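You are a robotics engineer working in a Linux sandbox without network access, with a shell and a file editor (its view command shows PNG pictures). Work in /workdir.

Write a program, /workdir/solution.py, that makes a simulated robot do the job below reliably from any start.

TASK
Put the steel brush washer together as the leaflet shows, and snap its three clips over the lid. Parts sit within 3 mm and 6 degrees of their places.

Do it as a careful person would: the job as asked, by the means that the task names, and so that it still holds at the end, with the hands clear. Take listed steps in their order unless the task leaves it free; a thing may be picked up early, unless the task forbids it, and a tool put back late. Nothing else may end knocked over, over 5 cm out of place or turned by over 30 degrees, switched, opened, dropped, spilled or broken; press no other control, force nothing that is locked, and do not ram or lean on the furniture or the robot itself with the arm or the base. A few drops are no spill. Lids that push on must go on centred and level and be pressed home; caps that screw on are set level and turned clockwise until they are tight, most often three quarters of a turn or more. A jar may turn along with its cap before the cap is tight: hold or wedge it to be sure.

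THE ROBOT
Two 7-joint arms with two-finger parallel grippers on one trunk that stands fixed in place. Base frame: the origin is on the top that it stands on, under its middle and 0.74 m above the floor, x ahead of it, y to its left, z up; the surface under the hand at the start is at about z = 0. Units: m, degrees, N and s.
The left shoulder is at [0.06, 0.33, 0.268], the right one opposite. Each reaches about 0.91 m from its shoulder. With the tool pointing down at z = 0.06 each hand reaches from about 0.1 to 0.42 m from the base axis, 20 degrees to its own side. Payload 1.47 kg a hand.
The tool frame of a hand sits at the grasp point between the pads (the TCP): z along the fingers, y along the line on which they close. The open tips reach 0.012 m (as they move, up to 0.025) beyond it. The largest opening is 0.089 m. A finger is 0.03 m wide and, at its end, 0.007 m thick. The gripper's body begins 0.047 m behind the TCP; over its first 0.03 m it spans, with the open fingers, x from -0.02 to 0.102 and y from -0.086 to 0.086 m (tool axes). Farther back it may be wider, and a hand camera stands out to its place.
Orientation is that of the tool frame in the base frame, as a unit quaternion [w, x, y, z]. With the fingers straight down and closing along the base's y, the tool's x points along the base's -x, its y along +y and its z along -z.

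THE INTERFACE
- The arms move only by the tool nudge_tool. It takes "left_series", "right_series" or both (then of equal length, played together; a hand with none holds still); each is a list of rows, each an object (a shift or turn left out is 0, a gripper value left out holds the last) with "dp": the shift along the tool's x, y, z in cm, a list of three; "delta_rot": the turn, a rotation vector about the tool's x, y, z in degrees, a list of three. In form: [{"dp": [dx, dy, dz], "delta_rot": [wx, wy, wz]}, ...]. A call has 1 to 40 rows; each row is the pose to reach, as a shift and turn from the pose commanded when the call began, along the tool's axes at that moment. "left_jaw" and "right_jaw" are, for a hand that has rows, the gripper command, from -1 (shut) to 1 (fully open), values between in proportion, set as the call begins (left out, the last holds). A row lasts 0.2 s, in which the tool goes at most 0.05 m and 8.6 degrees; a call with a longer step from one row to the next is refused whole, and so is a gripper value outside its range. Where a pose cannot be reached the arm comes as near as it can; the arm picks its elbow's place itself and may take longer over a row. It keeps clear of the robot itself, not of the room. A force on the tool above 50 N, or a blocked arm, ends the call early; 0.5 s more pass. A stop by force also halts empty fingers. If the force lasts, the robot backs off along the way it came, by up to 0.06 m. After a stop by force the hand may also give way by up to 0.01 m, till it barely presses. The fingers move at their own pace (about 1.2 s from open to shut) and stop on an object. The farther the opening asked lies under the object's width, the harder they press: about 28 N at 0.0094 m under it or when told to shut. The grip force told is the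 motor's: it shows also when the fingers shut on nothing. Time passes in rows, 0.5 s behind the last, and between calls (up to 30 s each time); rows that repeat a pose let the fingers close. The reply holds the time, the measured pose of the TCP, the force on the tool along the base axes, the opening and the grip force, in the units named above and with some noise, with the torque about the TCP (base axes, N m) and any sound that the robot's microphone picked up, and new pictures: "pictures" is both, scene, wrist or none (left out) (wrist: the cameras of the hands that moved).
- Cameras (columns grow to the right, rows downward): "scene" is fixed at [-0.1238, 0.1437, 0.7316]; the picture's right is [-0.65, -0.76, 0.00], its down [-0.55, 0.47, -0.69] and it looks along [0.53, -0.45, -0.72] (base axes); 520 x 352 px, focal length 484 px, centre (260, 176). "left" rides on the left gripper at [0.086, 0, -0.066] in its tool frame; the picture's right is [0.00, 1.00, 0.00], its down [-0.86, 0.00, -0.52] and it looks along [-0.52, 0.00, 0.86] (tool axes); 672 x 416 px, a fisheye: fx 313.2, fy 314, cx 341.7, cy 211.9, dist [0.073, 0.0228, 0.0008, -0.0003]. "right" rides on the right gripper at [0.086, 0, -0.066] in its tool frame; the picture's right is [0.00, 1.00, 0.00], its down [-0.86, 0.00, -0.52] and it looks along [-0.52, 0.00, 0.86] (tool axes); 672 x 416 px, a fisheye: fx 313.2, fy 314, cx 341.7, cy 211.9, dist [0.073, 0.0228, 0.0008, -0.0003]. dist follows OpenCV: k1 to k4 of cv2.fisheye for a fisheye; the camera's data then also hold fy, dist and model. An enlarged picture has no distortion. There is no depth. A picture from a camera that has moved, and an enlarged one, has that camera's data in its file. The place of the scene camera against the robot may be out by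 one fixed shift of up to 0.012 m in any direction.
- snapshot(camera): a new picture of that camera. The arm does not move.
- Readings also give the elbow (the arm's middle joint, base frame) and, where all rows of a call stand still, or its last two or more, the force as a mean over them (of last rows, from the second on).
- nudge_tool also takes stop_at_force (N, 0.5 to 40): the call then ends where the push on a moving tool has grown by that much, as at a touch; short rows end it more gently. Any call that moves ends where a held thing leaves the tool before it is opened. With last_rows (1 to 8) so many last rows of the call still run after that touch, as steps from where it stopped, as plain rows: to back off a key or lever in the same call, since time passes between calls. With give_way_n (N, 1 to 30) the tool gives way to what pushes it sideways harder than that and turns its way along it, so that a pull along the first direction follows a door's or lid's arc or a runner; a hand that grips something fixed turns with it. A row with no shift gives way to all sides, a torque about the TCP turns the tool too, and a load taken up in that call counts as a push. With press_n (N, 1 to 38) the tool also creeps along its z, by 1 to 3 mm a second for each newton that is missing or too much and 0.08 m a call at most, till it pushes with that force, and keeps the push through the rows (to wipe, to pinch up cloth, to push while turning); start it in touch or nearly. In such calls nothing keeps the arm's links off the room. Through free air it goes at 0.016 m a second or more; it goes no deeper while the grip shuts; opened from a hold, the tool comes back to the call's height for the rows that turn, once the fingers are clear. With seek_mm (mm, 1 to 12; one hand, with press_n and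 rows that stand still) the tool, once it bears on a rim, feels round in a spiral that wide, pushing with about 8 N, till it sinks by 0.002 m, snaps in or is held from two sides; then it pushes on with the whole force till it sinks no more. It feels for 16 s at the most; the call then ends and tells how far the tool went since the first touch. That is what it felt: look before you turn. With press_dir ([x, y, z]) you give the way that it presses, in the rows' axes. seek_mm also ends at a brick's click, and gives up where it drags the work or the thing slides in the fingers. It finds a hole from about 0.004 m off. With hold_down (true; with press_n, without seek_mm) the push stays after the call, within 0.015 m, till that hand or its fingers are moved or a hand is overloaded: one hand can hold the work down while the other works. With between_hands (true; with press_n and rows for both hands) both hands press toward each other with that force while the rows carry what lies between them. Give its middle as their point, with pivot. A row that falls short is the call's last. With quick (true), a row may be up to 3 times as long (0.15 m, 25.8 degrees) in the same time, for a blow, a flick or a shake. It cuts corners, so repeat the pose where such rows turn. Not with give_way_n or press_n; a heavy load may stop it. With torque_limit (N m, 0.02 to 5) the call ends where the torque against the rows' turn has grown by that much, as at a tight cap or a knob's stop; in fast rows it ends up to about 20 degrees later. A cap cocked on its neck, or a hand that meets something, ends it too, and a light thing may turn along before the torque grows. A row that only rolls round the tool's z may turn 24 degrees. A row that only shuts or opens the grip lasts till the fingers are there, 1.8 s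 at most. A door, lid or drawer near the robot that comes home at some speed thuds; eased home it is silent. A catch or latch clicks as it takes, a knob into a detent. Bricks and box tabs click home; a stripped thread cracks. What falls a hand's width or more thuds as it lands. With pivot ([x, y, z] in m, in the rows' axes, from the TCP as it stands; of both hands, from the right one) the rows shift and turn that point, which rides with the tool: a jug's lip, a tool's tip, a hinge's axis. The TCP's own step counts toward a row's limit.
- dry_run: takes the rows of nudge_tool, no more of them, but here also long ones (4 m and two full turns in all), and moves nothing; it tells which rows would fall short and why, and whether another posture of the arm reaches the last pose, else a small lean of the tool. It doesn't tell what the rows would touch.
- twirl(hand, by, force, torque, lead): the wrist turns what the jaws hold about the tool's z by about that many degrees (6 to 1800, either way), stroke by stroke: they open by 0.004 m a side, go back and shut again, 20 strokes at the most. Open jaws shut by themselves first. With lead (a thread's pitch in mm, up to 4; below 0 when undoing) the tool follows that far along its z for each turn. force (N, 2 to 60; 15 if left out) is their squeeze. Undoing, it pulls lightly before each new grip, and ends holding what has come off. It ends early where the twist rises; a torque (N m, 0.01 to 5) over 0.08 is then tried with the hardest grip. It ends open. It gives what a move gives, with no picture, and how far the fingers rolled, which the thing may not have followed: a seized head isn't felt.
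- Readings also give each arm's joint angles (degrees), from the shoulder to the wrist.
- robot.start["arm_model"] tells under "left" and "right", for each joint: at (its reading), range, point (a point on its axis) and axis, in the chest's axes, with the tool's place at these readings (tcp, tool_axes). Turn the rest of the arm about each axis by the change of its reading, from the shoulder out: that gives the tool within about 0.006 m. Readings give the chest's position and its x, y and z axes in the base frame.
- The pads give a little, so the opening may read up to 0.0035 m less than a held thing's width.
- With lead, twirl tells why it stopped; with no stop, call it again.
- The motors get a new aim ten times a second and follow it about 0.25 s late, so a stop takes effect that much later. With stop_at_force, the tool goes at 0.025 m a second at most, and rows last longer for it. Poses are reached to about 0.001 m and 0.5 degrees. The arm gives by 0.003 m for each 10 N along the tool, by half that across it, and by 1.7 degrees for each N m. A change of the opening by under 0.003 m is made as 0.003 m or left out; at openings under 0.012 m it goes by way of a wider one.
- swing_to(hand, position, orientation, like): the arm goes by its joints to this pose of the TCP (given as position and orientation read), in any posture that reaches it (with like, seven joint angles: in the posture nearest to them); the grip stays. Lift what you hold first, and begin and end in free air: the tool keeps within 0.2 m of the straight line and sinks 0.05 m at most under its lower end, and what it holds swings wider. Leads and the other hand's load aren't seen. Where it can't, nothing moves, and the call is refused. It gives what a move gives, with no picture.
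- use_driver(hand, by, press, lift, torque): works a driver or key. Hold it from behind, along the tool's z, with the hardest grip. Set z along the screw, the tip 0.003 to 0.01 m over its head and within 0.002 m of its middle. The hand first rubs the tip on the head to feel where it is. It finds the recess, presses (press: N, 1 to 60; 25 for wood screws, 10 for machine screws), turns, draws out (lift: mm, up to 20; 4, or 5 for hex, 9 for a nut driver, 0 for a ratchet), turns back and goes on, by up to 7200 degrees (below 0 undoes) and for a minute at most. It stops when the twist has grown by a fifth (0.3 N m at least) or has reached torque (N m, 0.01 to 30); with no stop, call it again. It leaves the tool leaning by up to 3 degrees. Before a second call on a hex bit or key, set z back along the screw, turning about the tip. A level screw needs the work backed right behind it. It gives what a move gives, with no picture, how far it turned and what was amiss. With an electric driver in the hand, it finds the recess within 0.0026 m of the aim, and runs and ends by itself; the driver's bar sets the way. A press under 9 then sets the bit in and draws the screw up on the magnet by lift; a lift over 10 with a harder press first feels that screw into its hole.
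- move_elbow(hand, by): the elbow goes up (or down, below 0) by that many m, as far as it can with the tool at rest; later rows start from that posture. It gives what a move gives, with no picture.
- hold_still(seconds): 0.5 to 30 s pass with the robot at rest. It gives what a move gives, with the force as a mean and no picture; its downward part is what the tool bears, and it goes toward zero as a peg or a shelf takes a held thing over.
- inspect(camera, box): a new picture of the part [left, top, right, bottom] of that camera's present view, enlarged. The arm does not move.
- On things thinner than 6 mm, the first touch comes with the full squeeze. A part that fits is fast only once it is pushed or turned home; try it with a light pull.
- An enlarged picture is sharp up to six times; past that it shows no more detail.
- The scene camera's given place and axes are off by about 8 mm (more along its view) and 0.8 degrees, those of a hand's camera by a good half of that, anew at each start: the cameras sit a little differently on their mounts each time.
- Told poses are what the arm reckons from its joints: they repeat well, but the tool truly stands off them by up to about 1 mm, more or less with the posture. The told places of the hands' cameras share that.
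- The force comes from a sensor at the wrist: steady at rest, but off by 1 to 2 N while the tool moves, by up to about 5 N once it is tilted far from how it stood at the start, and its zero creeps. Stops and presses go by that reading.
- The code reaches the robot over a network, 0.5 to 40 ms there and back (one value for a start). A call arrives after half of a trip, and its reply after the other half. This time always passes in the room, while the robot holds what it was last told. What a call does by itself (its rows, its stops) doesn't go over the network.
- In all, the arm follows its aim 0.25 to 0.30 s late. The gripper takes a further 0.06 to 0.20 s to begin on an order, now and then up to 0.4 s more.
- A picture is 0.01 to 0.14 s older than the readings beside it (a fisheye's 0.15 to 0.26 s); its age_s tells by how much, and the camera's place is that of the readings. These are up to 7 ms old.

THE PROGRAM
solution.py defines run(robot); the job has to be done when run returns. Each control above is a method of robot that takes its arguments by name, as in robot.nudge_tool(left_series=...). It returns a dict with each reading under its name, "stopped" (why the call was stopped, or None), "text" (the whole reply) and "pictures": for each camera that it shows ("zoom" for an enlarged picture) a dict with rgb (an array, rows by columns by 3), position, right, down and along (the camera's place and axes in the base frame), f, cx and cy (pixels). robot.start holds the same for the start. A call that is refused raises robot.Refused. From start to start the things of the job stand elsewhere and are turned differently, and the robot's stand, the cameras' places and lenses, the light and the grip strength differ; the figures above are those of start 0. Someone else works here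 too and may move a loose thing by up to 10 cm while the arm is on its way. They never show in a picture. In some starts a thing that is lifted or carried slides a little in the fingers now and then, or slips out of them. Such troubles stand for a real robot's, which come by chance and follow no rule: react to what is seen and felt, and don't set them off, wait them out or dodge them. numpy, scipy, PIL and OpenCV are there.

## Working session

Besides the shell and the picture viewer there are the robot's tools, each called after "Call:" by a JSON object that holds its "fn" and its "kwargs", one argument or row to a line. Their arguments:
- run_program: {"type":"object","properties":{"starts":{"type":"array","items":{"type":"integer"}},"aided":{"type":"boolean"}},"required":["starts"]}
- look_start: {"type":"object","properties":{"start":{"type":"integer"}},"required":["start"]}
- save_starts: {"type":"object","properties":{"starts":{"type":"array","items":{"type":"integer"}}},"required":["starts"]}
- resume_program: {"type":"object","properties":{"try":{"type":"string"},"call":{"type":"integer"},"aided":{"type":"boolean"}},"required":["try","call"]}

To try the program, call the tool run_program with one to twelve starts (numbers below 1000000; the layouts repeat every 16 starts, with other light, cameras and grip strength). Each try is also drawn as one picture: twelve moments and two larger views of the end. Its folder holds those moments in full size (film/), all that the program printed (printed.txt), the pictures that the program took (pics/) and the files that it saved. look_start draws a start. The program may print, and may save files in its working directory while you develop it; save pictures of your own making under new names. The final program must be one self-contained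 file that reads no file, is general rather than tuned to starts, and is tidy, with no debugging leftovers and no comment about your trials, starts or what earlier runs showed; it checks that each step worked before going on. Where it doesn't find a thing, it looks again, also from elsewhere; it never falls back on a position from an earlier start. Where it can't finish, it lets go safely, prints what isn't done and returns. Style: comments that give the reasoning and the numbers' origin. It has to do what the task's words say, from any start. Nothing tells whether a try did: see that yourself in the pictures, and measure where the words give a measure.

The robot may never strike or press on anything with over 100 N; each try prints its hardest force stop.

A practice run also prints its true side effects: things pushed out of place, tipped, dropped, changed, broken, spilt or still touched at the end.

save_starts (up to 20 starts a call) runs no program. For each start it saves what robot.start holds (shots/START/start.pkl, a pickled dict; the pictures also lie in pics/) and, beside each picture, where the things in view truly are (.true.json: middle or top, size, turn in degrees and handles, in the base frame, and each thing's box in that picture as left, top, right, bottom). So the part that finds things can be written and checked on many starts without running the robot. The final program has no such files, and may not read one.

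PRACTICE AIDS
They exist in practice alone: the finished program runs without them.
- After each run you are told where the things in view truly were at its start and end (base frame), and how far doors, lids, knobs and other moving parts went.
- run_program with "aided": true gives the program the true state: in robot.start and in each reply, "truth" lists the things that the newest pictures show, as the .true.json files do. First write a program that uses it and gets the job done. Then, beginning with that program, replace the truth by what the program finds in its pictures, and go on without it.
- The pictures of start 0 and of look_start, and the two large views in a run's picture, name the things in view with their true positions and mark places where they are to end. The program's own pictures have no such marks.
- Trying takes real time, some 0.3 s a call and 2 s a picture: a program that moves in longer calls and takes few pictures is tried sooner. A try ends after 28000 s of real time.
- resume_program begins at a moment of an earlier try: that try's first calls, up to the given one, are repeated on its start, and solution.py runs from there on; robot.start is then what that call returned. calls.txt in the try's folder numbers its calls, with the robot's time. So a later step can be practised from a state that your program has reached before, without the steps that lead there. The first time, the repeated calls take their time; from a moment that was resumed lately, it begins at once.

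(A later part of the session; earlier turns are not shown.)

View /workdir/tmp_ends.png

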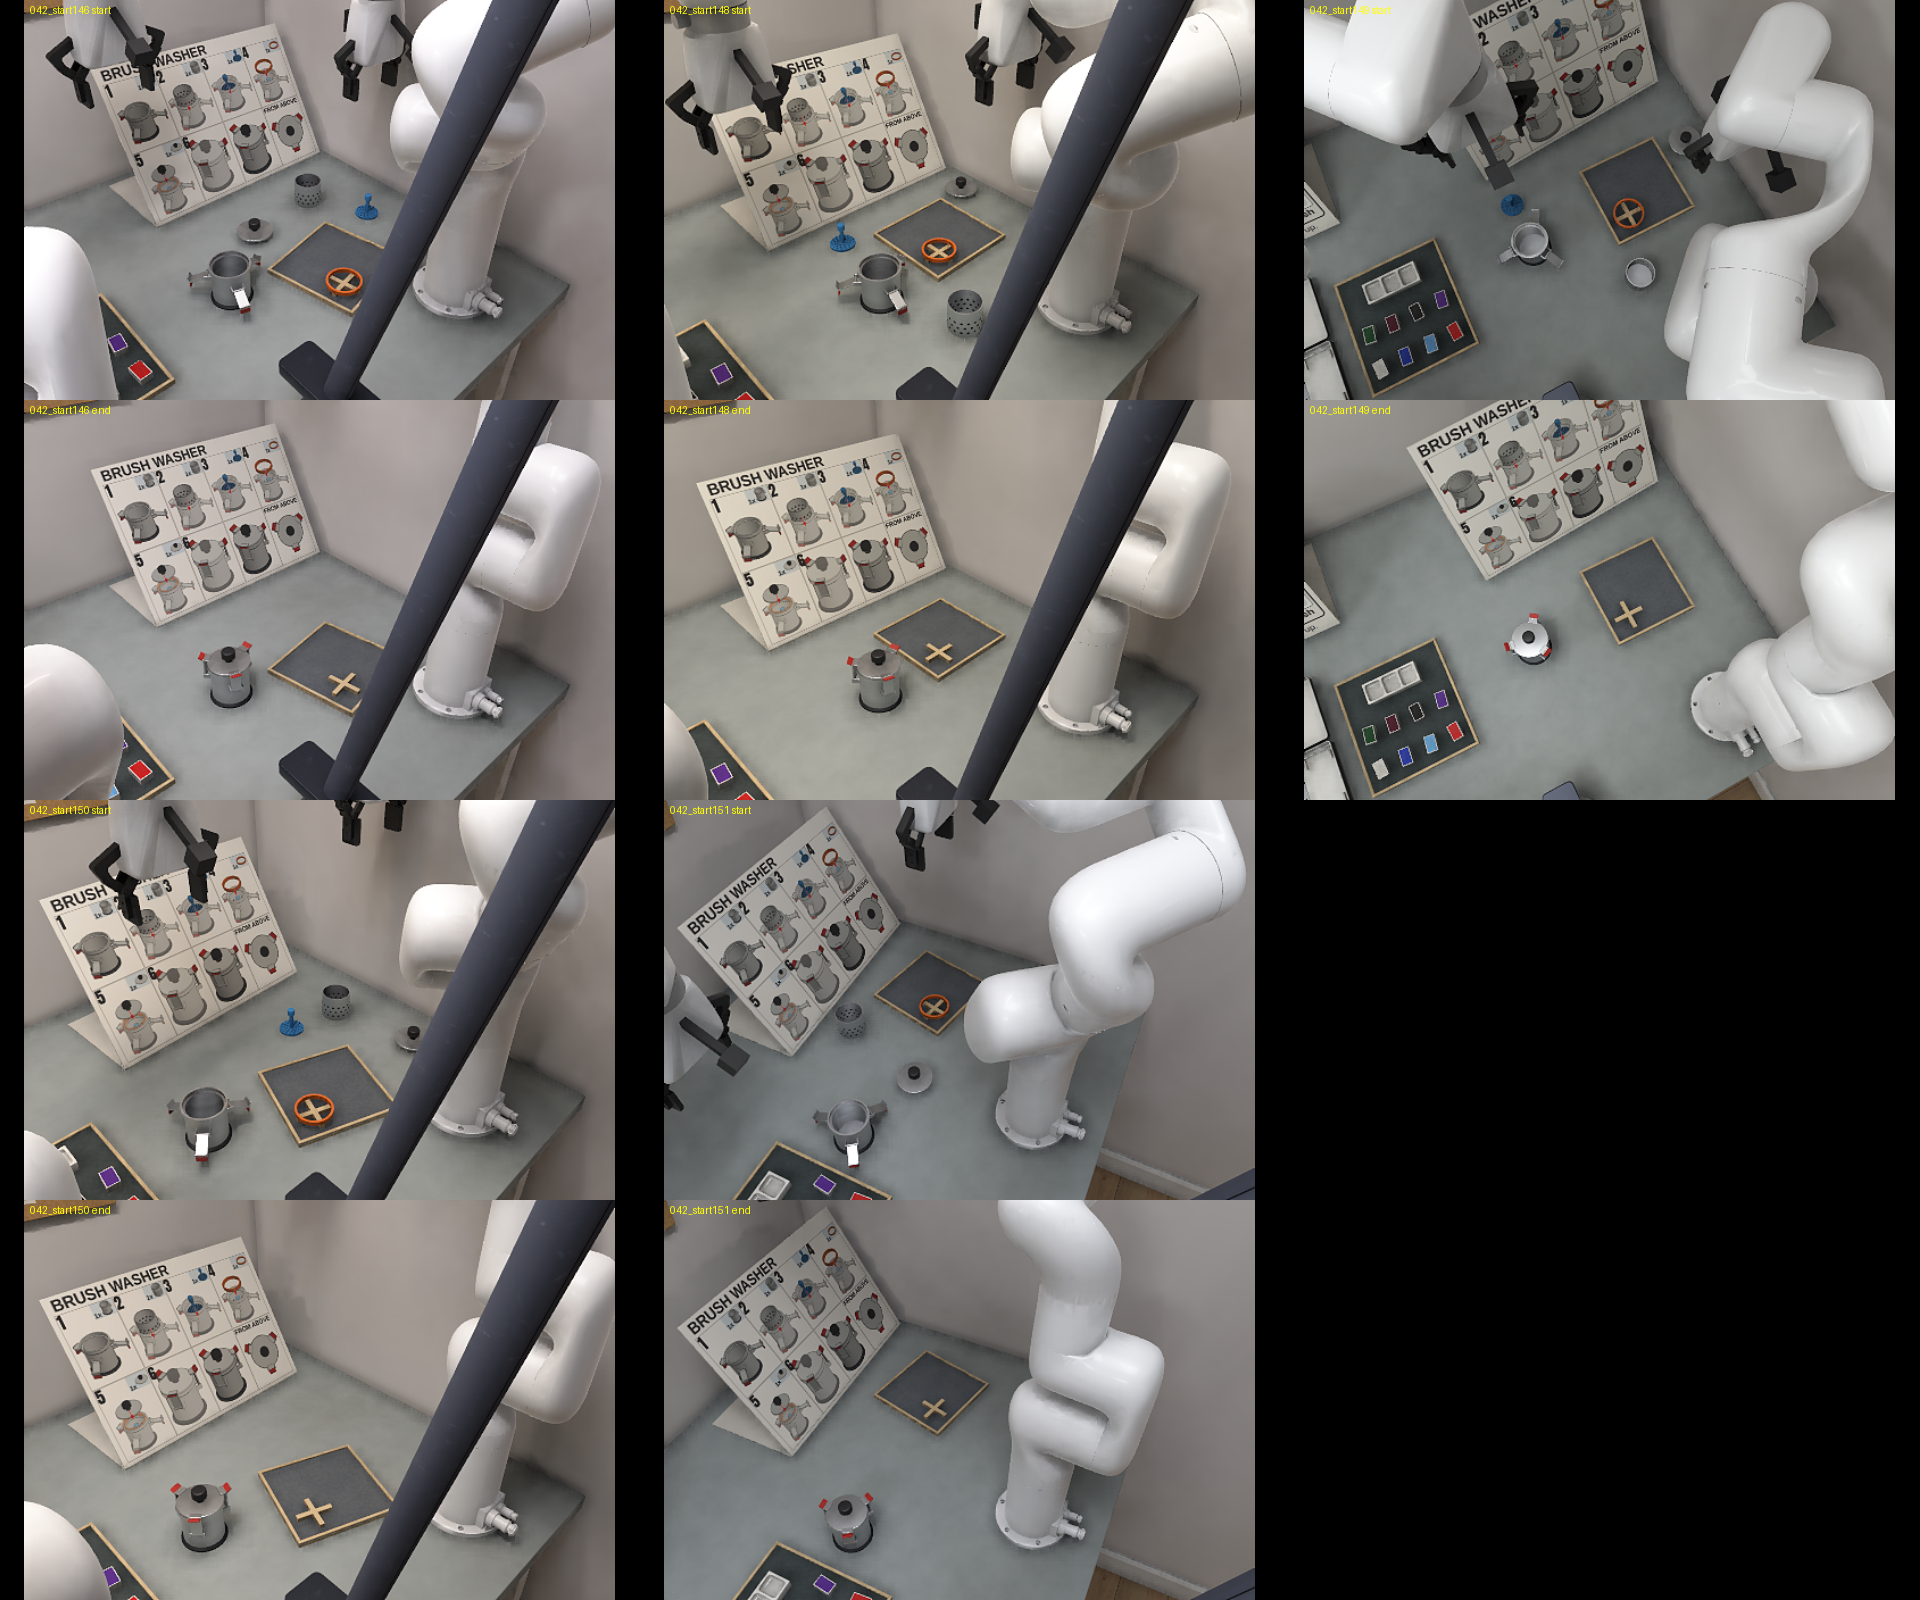

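View /workdir/tmp_151.png

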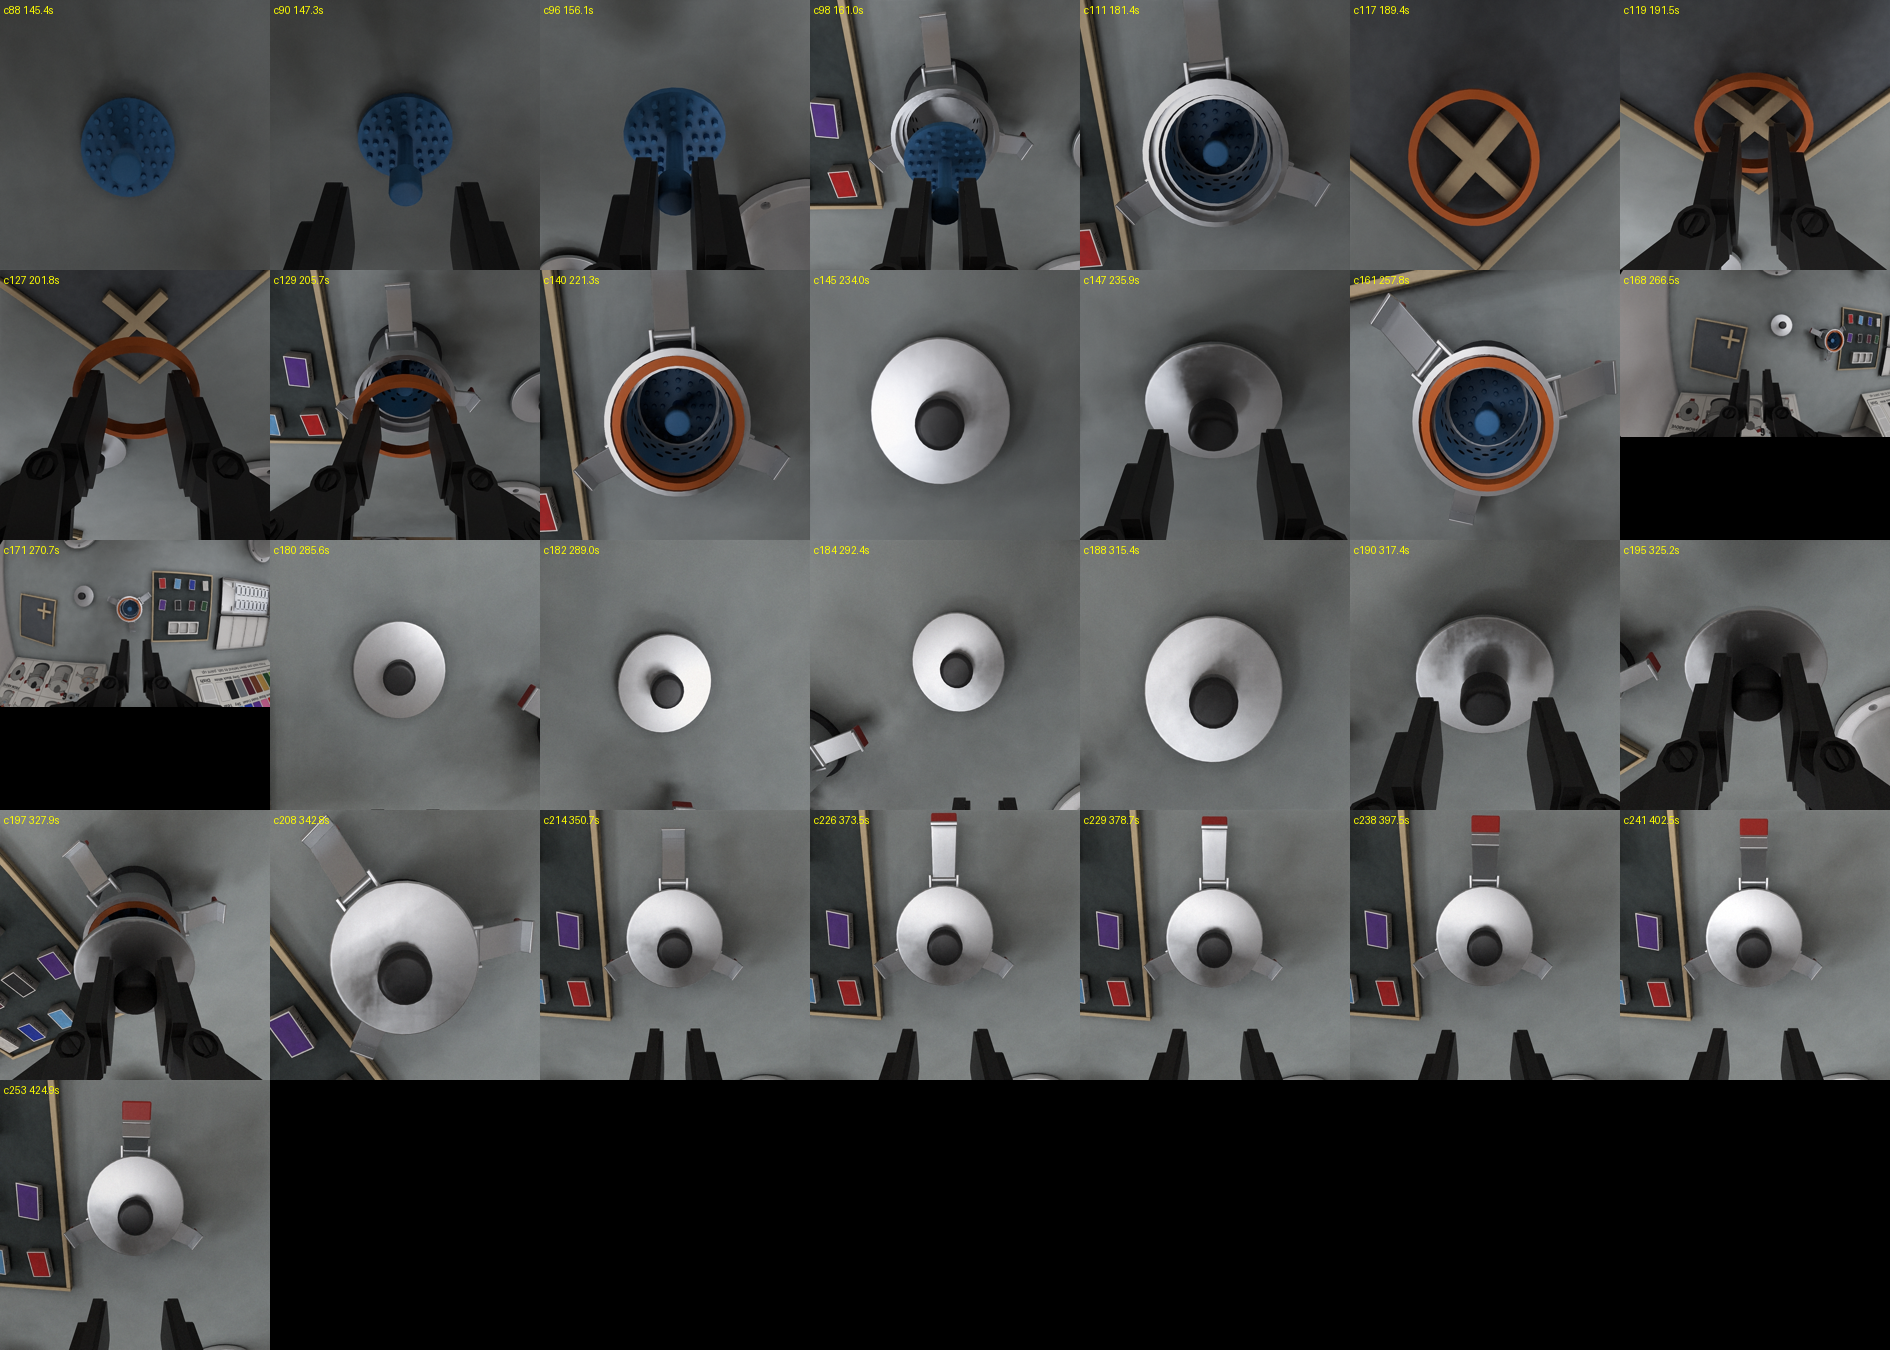

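```bash
cd /workdir && cmp solution.py bak/solution_041_clean.py && echo same && wc -l solution.py && grep -n -i -E "truth|open\(|pickle|imwrite|np\.save|start [0-9]|trial|debug" solution.py | head
```

```text
same
1826 solution.py
```

Call:
{"fn": "run_program", "kwargs": {
  "starts": [153,154,155,158,159],
  "aided": false
}}

```text
start 153: the program ran to its end; ended at 713 s after 454 calls; force stops 0; side effects: none; picture: runs/043_start153/film.png
truly, at the start (base frame, m): steel brush washer middle [0.345, -0.106, 0.033], turned -30.0 degrees; sieve basket middle [0.221, -0.051, 0.025], turned 7.0 degrees; blue scrubber middle [0.251, -0.25, 0.029], turned 98.0 degrees; orange sealing ring middle [0.179, -0.26, 0.018], turned -77.0 degrees; brush washer lid middle [0.418, -0.308, 0.015], turned -23.0 degrees; second toggle clip middle [0.402, -0.103, 0.033], turned to 115.0 degrees (shut 0.0, open 115.0); brush washer leaflet middle [0.59, -0.185, 0.133], turned -94.0 degrees; third toggle clip middle [0.319, -0.056, 0.033], turned to 115.0 degrees (shut 0.0, open 115.0); first toggle clip middle [0.319, -0.151, 0.033], turned to 115.0 degrees (shut 0.0, open 115.0); violet watercolour pan middle [0.307, 0.127, 0.012], turned -96.0 degrees; three well mixing dish middle [0.377, 0.197, 0.014], turned -90.0 degrees; black watercolour pan middle [0.307, 0.176, 0.012], turned -87.0 degrees; draining tray middle [0.227, -0.29, 0.007], turned -77.0 degrees; scarlet watercolour pan middle [0.243, 0.127, 0.012], turned -85.0 degrees; large pan tray middle [0.315, 0.197, 0.005], turned -90.0 degrees; maroon watercolour pan middle [0.307, 0.221, 0.012], turned -92.0 degrees
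truly, at the end (base frame, m): steel brush washer middle [0.345, -0.104, 0.033], turned -28.0 degrees; sieve basket middle [0.346, -0.101, 0.031], turned 20.0 degrees; blue scrubber middle [0.347, -0.102, 0.033], turned 115.0 degrees; orange sealing ring middle [0.346, -0.101, 0.064], turned -51.0 degrees; brush washer lid middle [0.346, -0.102, 0.075], turned 12.0 degrees; colour chart middle [0.634, 0.46, 0.133], turned -90.0 degrees
truly, parts that move: second toggle clip turns from 0 (shut) to 115 (open) degrees: 115 at the start, -0 to 115 on the way, 0 at the end; third toggle clip turns from 0 (shut) to 115 (open) degrees: 115 at the start, 0 to 115 on the way, 0 at the end; first toggle clip turns from 0 (shut) to 115 (open) degrees: 115 at the start, 0 to 115 on the way, 0 at the end
Done: the washer is together and its three clips are shut.

start 154: the program ran to its end; ended at 798 s after 495 calls; force stops 0; side effects: none; picture: runs/043_start154/film.png
truly, at the start (base frame, m): steel brush washer middle [0.284, -0.08, 0.033], turned -105.0 degrees; sieve basket middle [0.328, -0.173, 0.025], turned -96.0 degrees; blue scrubber middle [0.211, -0.259, 0.023], turned 85.0 degrees; orange sealing ring middle [0.311, -0.333, 0.018], turned -92.0 degrees; brush washer lid middle [0.147, -0.489, 0.015], turned -58.0 degrees; third toggle clip middle [0.326, -0.042, 0.033], turned to 115.0 degrees (shut 0.0, open 115.0); second toggle clip middle [0.301, -0.134, 0.033], turned to 115.0 degrees (shut 0.0, open 115.0); brush washer leaflet middle [0.585, -0.248, 0.133], turned -95.0 degrees; violet watercolour pan middle [0.307, 0.027, 0.012], turned -96.0 degrees; three well mixing dish middle [0.377, 0.097, 0.014], turned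 -90.0 degrees; first toggle clip middle [0.234, -0.066, 0.033], turned to 115.0 degrees (shut 0.0, open 115.0); black watercolour pan middle [0.307, 0.076, 0.012], turned -87.0 degrees; large pan tray middle [0.315, 0.097, 0.005], turned -90.0 degrees; scarlet watercolour pan middle [0.243, 0.027, 0.012], turned -85.0 degrees; maroon watercolour pan middle [0.307, 0.121, 0.012], turned -92.0 degrees; sky watercolour pan middle [0.243, 0.073, 0.012], turned -96.0 degrees
truly, at the end (base frame, m): steel brush washer middle [0.286, -0.081, 0.033], turned -109.0 degrees; sieve basket middle [0.289, -0.082, 0.031], turned -97.0 degrees; blue scrubber middle [0.289, -0.083, 0.033], turned 96.0 degrees; orange sealing ring middle [0.288, -0.082, 0.064], turned -87.0 degrees; brush washer lid middle [0.288, -0.083, 0.075], turned 47.0 degrees; colour chart middle [0.634, 0.36, 0.133], turned -90.0 degrees; brush washer leaflet middle [0.585, -0.248, 0.133], turned -95.0 degrees
truly, parts that move: third toggle clip turns from 0 (shut) to 115 (open) degrees: 115 at the start, -0 to 115 on the way, 0 at the end; second toggle clip turns from 0 (shut) to 115 (open) degrees: 115 at the start, 0 to 115 on the way, 0 at the end; first toggle clip turns from 0 (shut) to 115 (open) degrees: 115 at the start, -0 to 115 on the way, 0 at the end
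Done: the washer is together and its three clips are shut.

start 155: the program ran to its end; ended at 761 s after 473 calls; force stops 0; side effects: none; picture: runs/043_start155/film.png
truly, at the start (base frame, m): steel brush washer middle [0.26, -0.083, 0.033], turned 157.0 degrees; sieve basket middle [0.412, -0.382, 0.025], turned -43.0 degrees; blue scrubber middle [0.127, -0.493, 0.023], turned -116.0 degrees; orange sealing ring middle [0.245, -0.355, 0.018], turned -90.0 degrees; brush washer lid middle [0.309, -0.215, 0.015], turned -73.0 degrees; brush washer leaflet middle [0.564, -0.365, 0.133], turned -90.0 degrees; first toggle clip middle [0.281, -0.035, 0.033], turned to 115.0 degrees (shut 0.0, open 115.0); third toggle clip middle [0.292, -0.13, 0.033], turned to 115.0 degrees (shut 0.0, open 115.0); draining tray middle [0.285, -0.395, 0.007], turned -90.0 degrees; second toggle clip middle [0.204, -0.092, 0.033], turned to 115.0 degrees (shut 0.0, open 115.0); violet watercolour pan middle [0.257, 0.027, 0.012], turned -96.0 degrees; three well mixing dish middle [0.327, 0.097, 0.014], turned -90.0 degrees; black watercolour pan middle [0.257, 0.075, 0.012], turned -87.0 degrees; scarlet watercolour pan middle [0.193, 0.026, 0.012], turned -85.0 degrees; large pan tray middle [0.265, 0.097, 0.005], turned -90.0 degrees; maroon watercolour pan middle [0.257, 0.121, 0.012], turned -92.0 degrees
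truly, at the end (base frame, m): steel brush washer middle [0.262, -0.079, 0.033], turned 156.0 degrees; sieve basket middle [0.261, -0.082, 0.031], turned 16.0 degrees; blue scrubber middle [0.261, -0.081, 0.033], turned 3.0 degrees; orange sealing ring middle [0.261, -0.082, 0.064], turned -31.0 degrees; brush washer lid middle [0.26, -0.082, 0.075], turned -46.0 degrees; colour chart middle [0.584, 0.36, 0.133], turned -90.0 degrees; brush washer leaflet middle [0.564, -0.365, 0.133], turned -90.0 degrees
truly, parts that move: first toggle clip turns from 0 (shut) to 115 (open) degrees: 115 at the start, -0 to 115 on the way, 0 at the end; third toggle clip turns from 0 (shut) to 115 (open) degrees: 115 at the start, 0 to 115 on the way, 0 at the end; second toggle clip turns from 0 (shut) to 115 (open) degrees: 115 at the start, -0 to 115 on the way, 0 at the end
Done: the washer is together and its three clips are shut.

start 158: the program ran to its end; ended at 800 s after 517 calls; force stops 0; side effects: none; picture: runs/043_start158/film.png
truly, at the start (base frame, m): steel brush washer middle [0.411, -0.089, 0.033], turned 26.0 degrees; sieve basket middle [0.29, -0.122, 0.025], turned 17.0 degrees; blue scrubber middle [0.466, -0.31, 0.023], turned -127.0 degrees; orange sealing ring middle [0.295, -0.255, 0.018], turned -90.0 degrees; brush washer lid middle [0.187, -0.238, 0.015], turned 99.0 degrees; third toggle clip middle [0.355, -0.083, 0.033], turned to 115.0 degrees (shut 0.0, open 115.0); second toggle clip middle [0.44, -0.04, 0.033], turned to 115.0 degrees (shut 0.0, open 115.0); first toggle clip middle [0.434, -0.135, 0.033], turned to 115.0 degrees (shut 0.0, open 115.0); draining tray middle [0.335, -0.295, 0.007],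 turned -90.0 degrees; brush washer leaflet middle [0.622, -0.252, 0.133], turned -87.0 degrees; violet watercolour pan middle [0.307, 0.127, 0.012], turned -96.0 degrees; scarlet watercolour pan middle [0.243, 0.126, 0.012], turned -85.0 degrees; black watercolour pan middle [0.307, 0.175, 0.012], turned -87.0 degrees; three well mixing dish middle [0.377, 0.197, 0.014], turned -90.0 degrees; sky watercolour pan middle [0.243, 0.172, 0.012], turned -96.0 degrees; large pan tray middle [0.315, 0.197, 0.005], turned -90.0 degrees
truly, at the end (base frame, m): steel brush washer middle [0.416, -0.09, 0.033], turned 29.0 degrees; sieve basket middle [0.415, -0.087, 0.031], turned 8.0 degrees; blue scrubber middle [0.416, -0.087, 0.033], turned -102.0 degrees; orange sealing ring middle [0.414, -0.088, 0.064], turned -71.0 degrees; brush washer lid middle [0.415, -0.087, 0.075], turned 127.0 degrees; colour chart middle [0.634, 0.46, 0.133], turned -90.0 degrees
truly, parts that move: third toggle clip turns from 0 (shut) to 115 (open) degrees: 115 at the start, -0 to 115 on the way, 0 at the end; second toggle clip turns from 0 (shut) to 115 (open) degrees: 115 at the start, -0 to 115 on the way, 0 at the end; first toggle clip turns from 0 (shut) to 115 (open) degrees: 115 at the start, -0 to 115 on the way, 0 at the end
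Looking elsewhere: the pot is not where it was
Looking elsewhere: the pot is not where it was
Looking elsewhere: the pot is not where it was
Setback: the scrubber is not where it was
Done: the washer is together and its three clips are shut.

start 159: the program ran to its end; ended at 878 s after 534 calls; force stops 0; side effects: none; picture: runs/043_start159/film.png
truly, at the start (base frame, m): steel brush washer middle [0.399, -0.098, 0.033], turned -170.0 degrees; sieve basket middle [0.181, -0.193, 0.025], turned 2.0 degrees; blue scrubber middle [0.266, -0.085, 0.023], turned 87.0 degrees; orange sealing ring middle [0.361, -0.291, 0.018], turned -108.0 degrees; brush washer lid middle [0.167, -0.297, 0.015], turned -94.0 degrees; third toggle clip middle [0.451, -0.121, 0.033], turned to 115.0 degrees (shut 0.0, open 115.0); first toggle clip middle [0.39, -0.047, 0.033], turned to 115.0 degrees (shut 0.0, open 115.0); second toggle clip middle [0.357, -0.137, 0.033], turned to 115.0 degrees (shut 0.0, open 115.0); brush washer leaflet middle [0.625, -0.302, 0.133], turned -89.0 degrees; violet watercolour pan middle [0.307, 0.077, 0.012], turned -96.0 degrees; three well mixing dish middle [0.377, 0.147, 0.014], turned -90.0 degrees; black watercolour pan middle [0.307, 0.125, 0.012], turned -87.0 degrees; scarlet watercolour pan middle [0.243, 0.076, 0.012], turned -85.0 degrees; large pan tray middle [0.315, 0.147, 0.005], turned -90.0 degrees; draining tray middle [0.386, -0.342, 0.007], turned -108.0 degrees; maroon watercolour pan middle [0.307, 0.171, 0.012], turned -92.0 degrees
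truly, at the end (base frame, m): steel brush washer middle [0.405, -0.103, 0.033], turned -177.0 degrees; sieve basket middle [0.405, -0.105, 0.031], turned 7.0 degrees; blue scrubber middle [0.406, -0.106, 0.033], turned 90.0 degrees; orange sealing ring middle [0.405, -0.106, 0.064], turned -103.0 degrees; brush washer lid middle [0.404, -0.106, 0.075], turned -73.0 degrees; colour chart middle [0.634, 0.41, 0.133], turned -90.0 degrees; brush washer leaflet middle [0.625, -0.302, 0.133], turned -89.0 degrees
truly, parts that move: third toggle clip turns from 0 (shut) to 115 (open) degrees: 115 at the start, -0 to 115 on the way, 0 at the end; first toggle clip turns from 0 (shut) to 115 (open) degrees: 115 at the start, -0 to 115 on the way, 0 at the end; second toggle clip turns from 0 (shut) to 115 (open) degrees: 115 at the start, 0 to 115 on the way, 0 at the end
Setback: the basket is not where it was
Done: the washer is together and its three clips are shut.
```

```bash
cd /workdir && export OMP_NUM_THREADS=1 OPENBLAS_NUM_THREADS=1 && cat ends.py && python ends.py 043; ls runs/043_start158 runs/043_start158/film; ls runs/043_start158/pics | wc -l; cat runs/043_start158/printed.txt; grep -n "Looking elsewhere" -B30 -A25 solution.py | sed -n 1,140p
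```

```text
import sys,glob
from PIL import Image,ImageDraw
ds=sorted(glob.glob(f'runs/{sys.argv[1]}_*'))
out=Image.new('RGB',(640*3,400*2*((len(ds)+2)//3)))
for k,d in enumerate(ds):
    fs=sorted(glob.glob(d+'/film/*.png'))
    for r,f in enumerate((fs[0],fs[-1])):
        im=Image.open(f).convert('RGB');ImageDraw.Draw(im).text((30,4),d[5:]+(' end' if r else ' start'),fill=(255,255,0));out.paste(im,((k%3)*640,((k//3)*2+r)*400))
out.save('tmp_ends.png')
runs/043_start158:
calls.txt
film
film.png
pics
printed.txt
solution.py

runs/043_start158/film:
00_0s.png
01_36s.png
02_59s.png
03_98s.png
04_134s.png
05_193s.png
06_254s.png
07_354s.png
08_438s.png
09_615s.png
10_720s.png
11_800s.png
154
Looking elsewhere: the pot is not where it was
Looking elsewhere: the pot is not where it was
Looking elsewhere: the pot is not where it was
Setback: the scrubber is not where it was
Done: the washer is together and its three clips are shut.
1343-        for point in points:
1344-            if all(np.linalg.norm((point - earlier)[:2]) > 0.02 for earlier in tried):
1345-                tried.append(point)
1346-                yield point
1347-
1348-    def examine(self, shape, point):
1349-        """The pose of the thing near a point, and the length of outline that speaks for it."""
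1350-        if shape.name == 'pot':
1351-            self.look_at_clips(self.visit(look_routes(point))[0], point)
1352-            return self.place['pot'], np.inf
1353-        # Within 9 cm of the pot's axis a part may lie on its rim or clips, elsewhere only on a tray.
1354-        highest = 0.075 if np.linalg.norm((point - self.pot)[:2]) < 0.09 else 0.022
1355-        # The fingertips must pass over the basket, even if that stands so high.
1356-        arm, route = self.visit(circling_routes(point, highest + 0.095))
1357-        views = []
1358-        for pose in route.poses:
1359-            arm.move(pose)
1360-            views.append(arm.view(np.r_[point[:2], highest * 0.7], 0.085))
1361-            views[-1].pass_over(washer(self.inside), self.place['pot'])
1362-        return recognise(shape, views, point, highest)
1363-
1364-    def search_table(self, shape):
1365-        """Survey the table, from elsewhere if need be, and make sure with close looks; tells if the thing was found."""
1366-        tried = []
1367-        for cameras in SURVEYS:
1368-            pose, evidence = None, shape.proof
1369-            for point in self.leads(shape, self.survey(cameras), tried):
1370-                try:
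1371-                    pose, evidence = max((pose, evidence), self.examine(shape, point), key=lambda pair: pair[1])
1372-                except Stuck as trouble:
1373:                    print(f'Looking elsewhere: {trouble}')
1374-                if evidence > 1.3 * shape.proof:
1375-                    break
1376-            if pose:
1377-                self.place[shape.name] = pose
1378-                return True
1379-        return False
1380-
1381-    def locate(self, shape):
1382-        """Find a lost thing. The part that is next may have fallen into the pot, or onto it so that it hides it."""
1383-        if shape.name == 'pot' and self.search_table(shape):
1384-            return
1385-        if self.first_chart is not None and len(self.inside) < len(PARTS):
1386-            part = PARTS[len(self.inside)]
1387-            try:
1388-                if self.look_in_pot(self.visit(look_routes(self.pot))[0]):
1389-                    return
1390-            except Lost:
1391-                if shape.name != 'pot':
1392-                    raise
1393-            self.place.pop(part.shape.name, None)
1394-            if self.search_table(part.shape):
1395-                return self.tick_off(part)
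1396-        raise Stuck(f'the {shape.name} is nowhere to be seen')
1397-
1398-    def look(self, arm, shape, view=None, others=(), least=SEEN, near=None):
```

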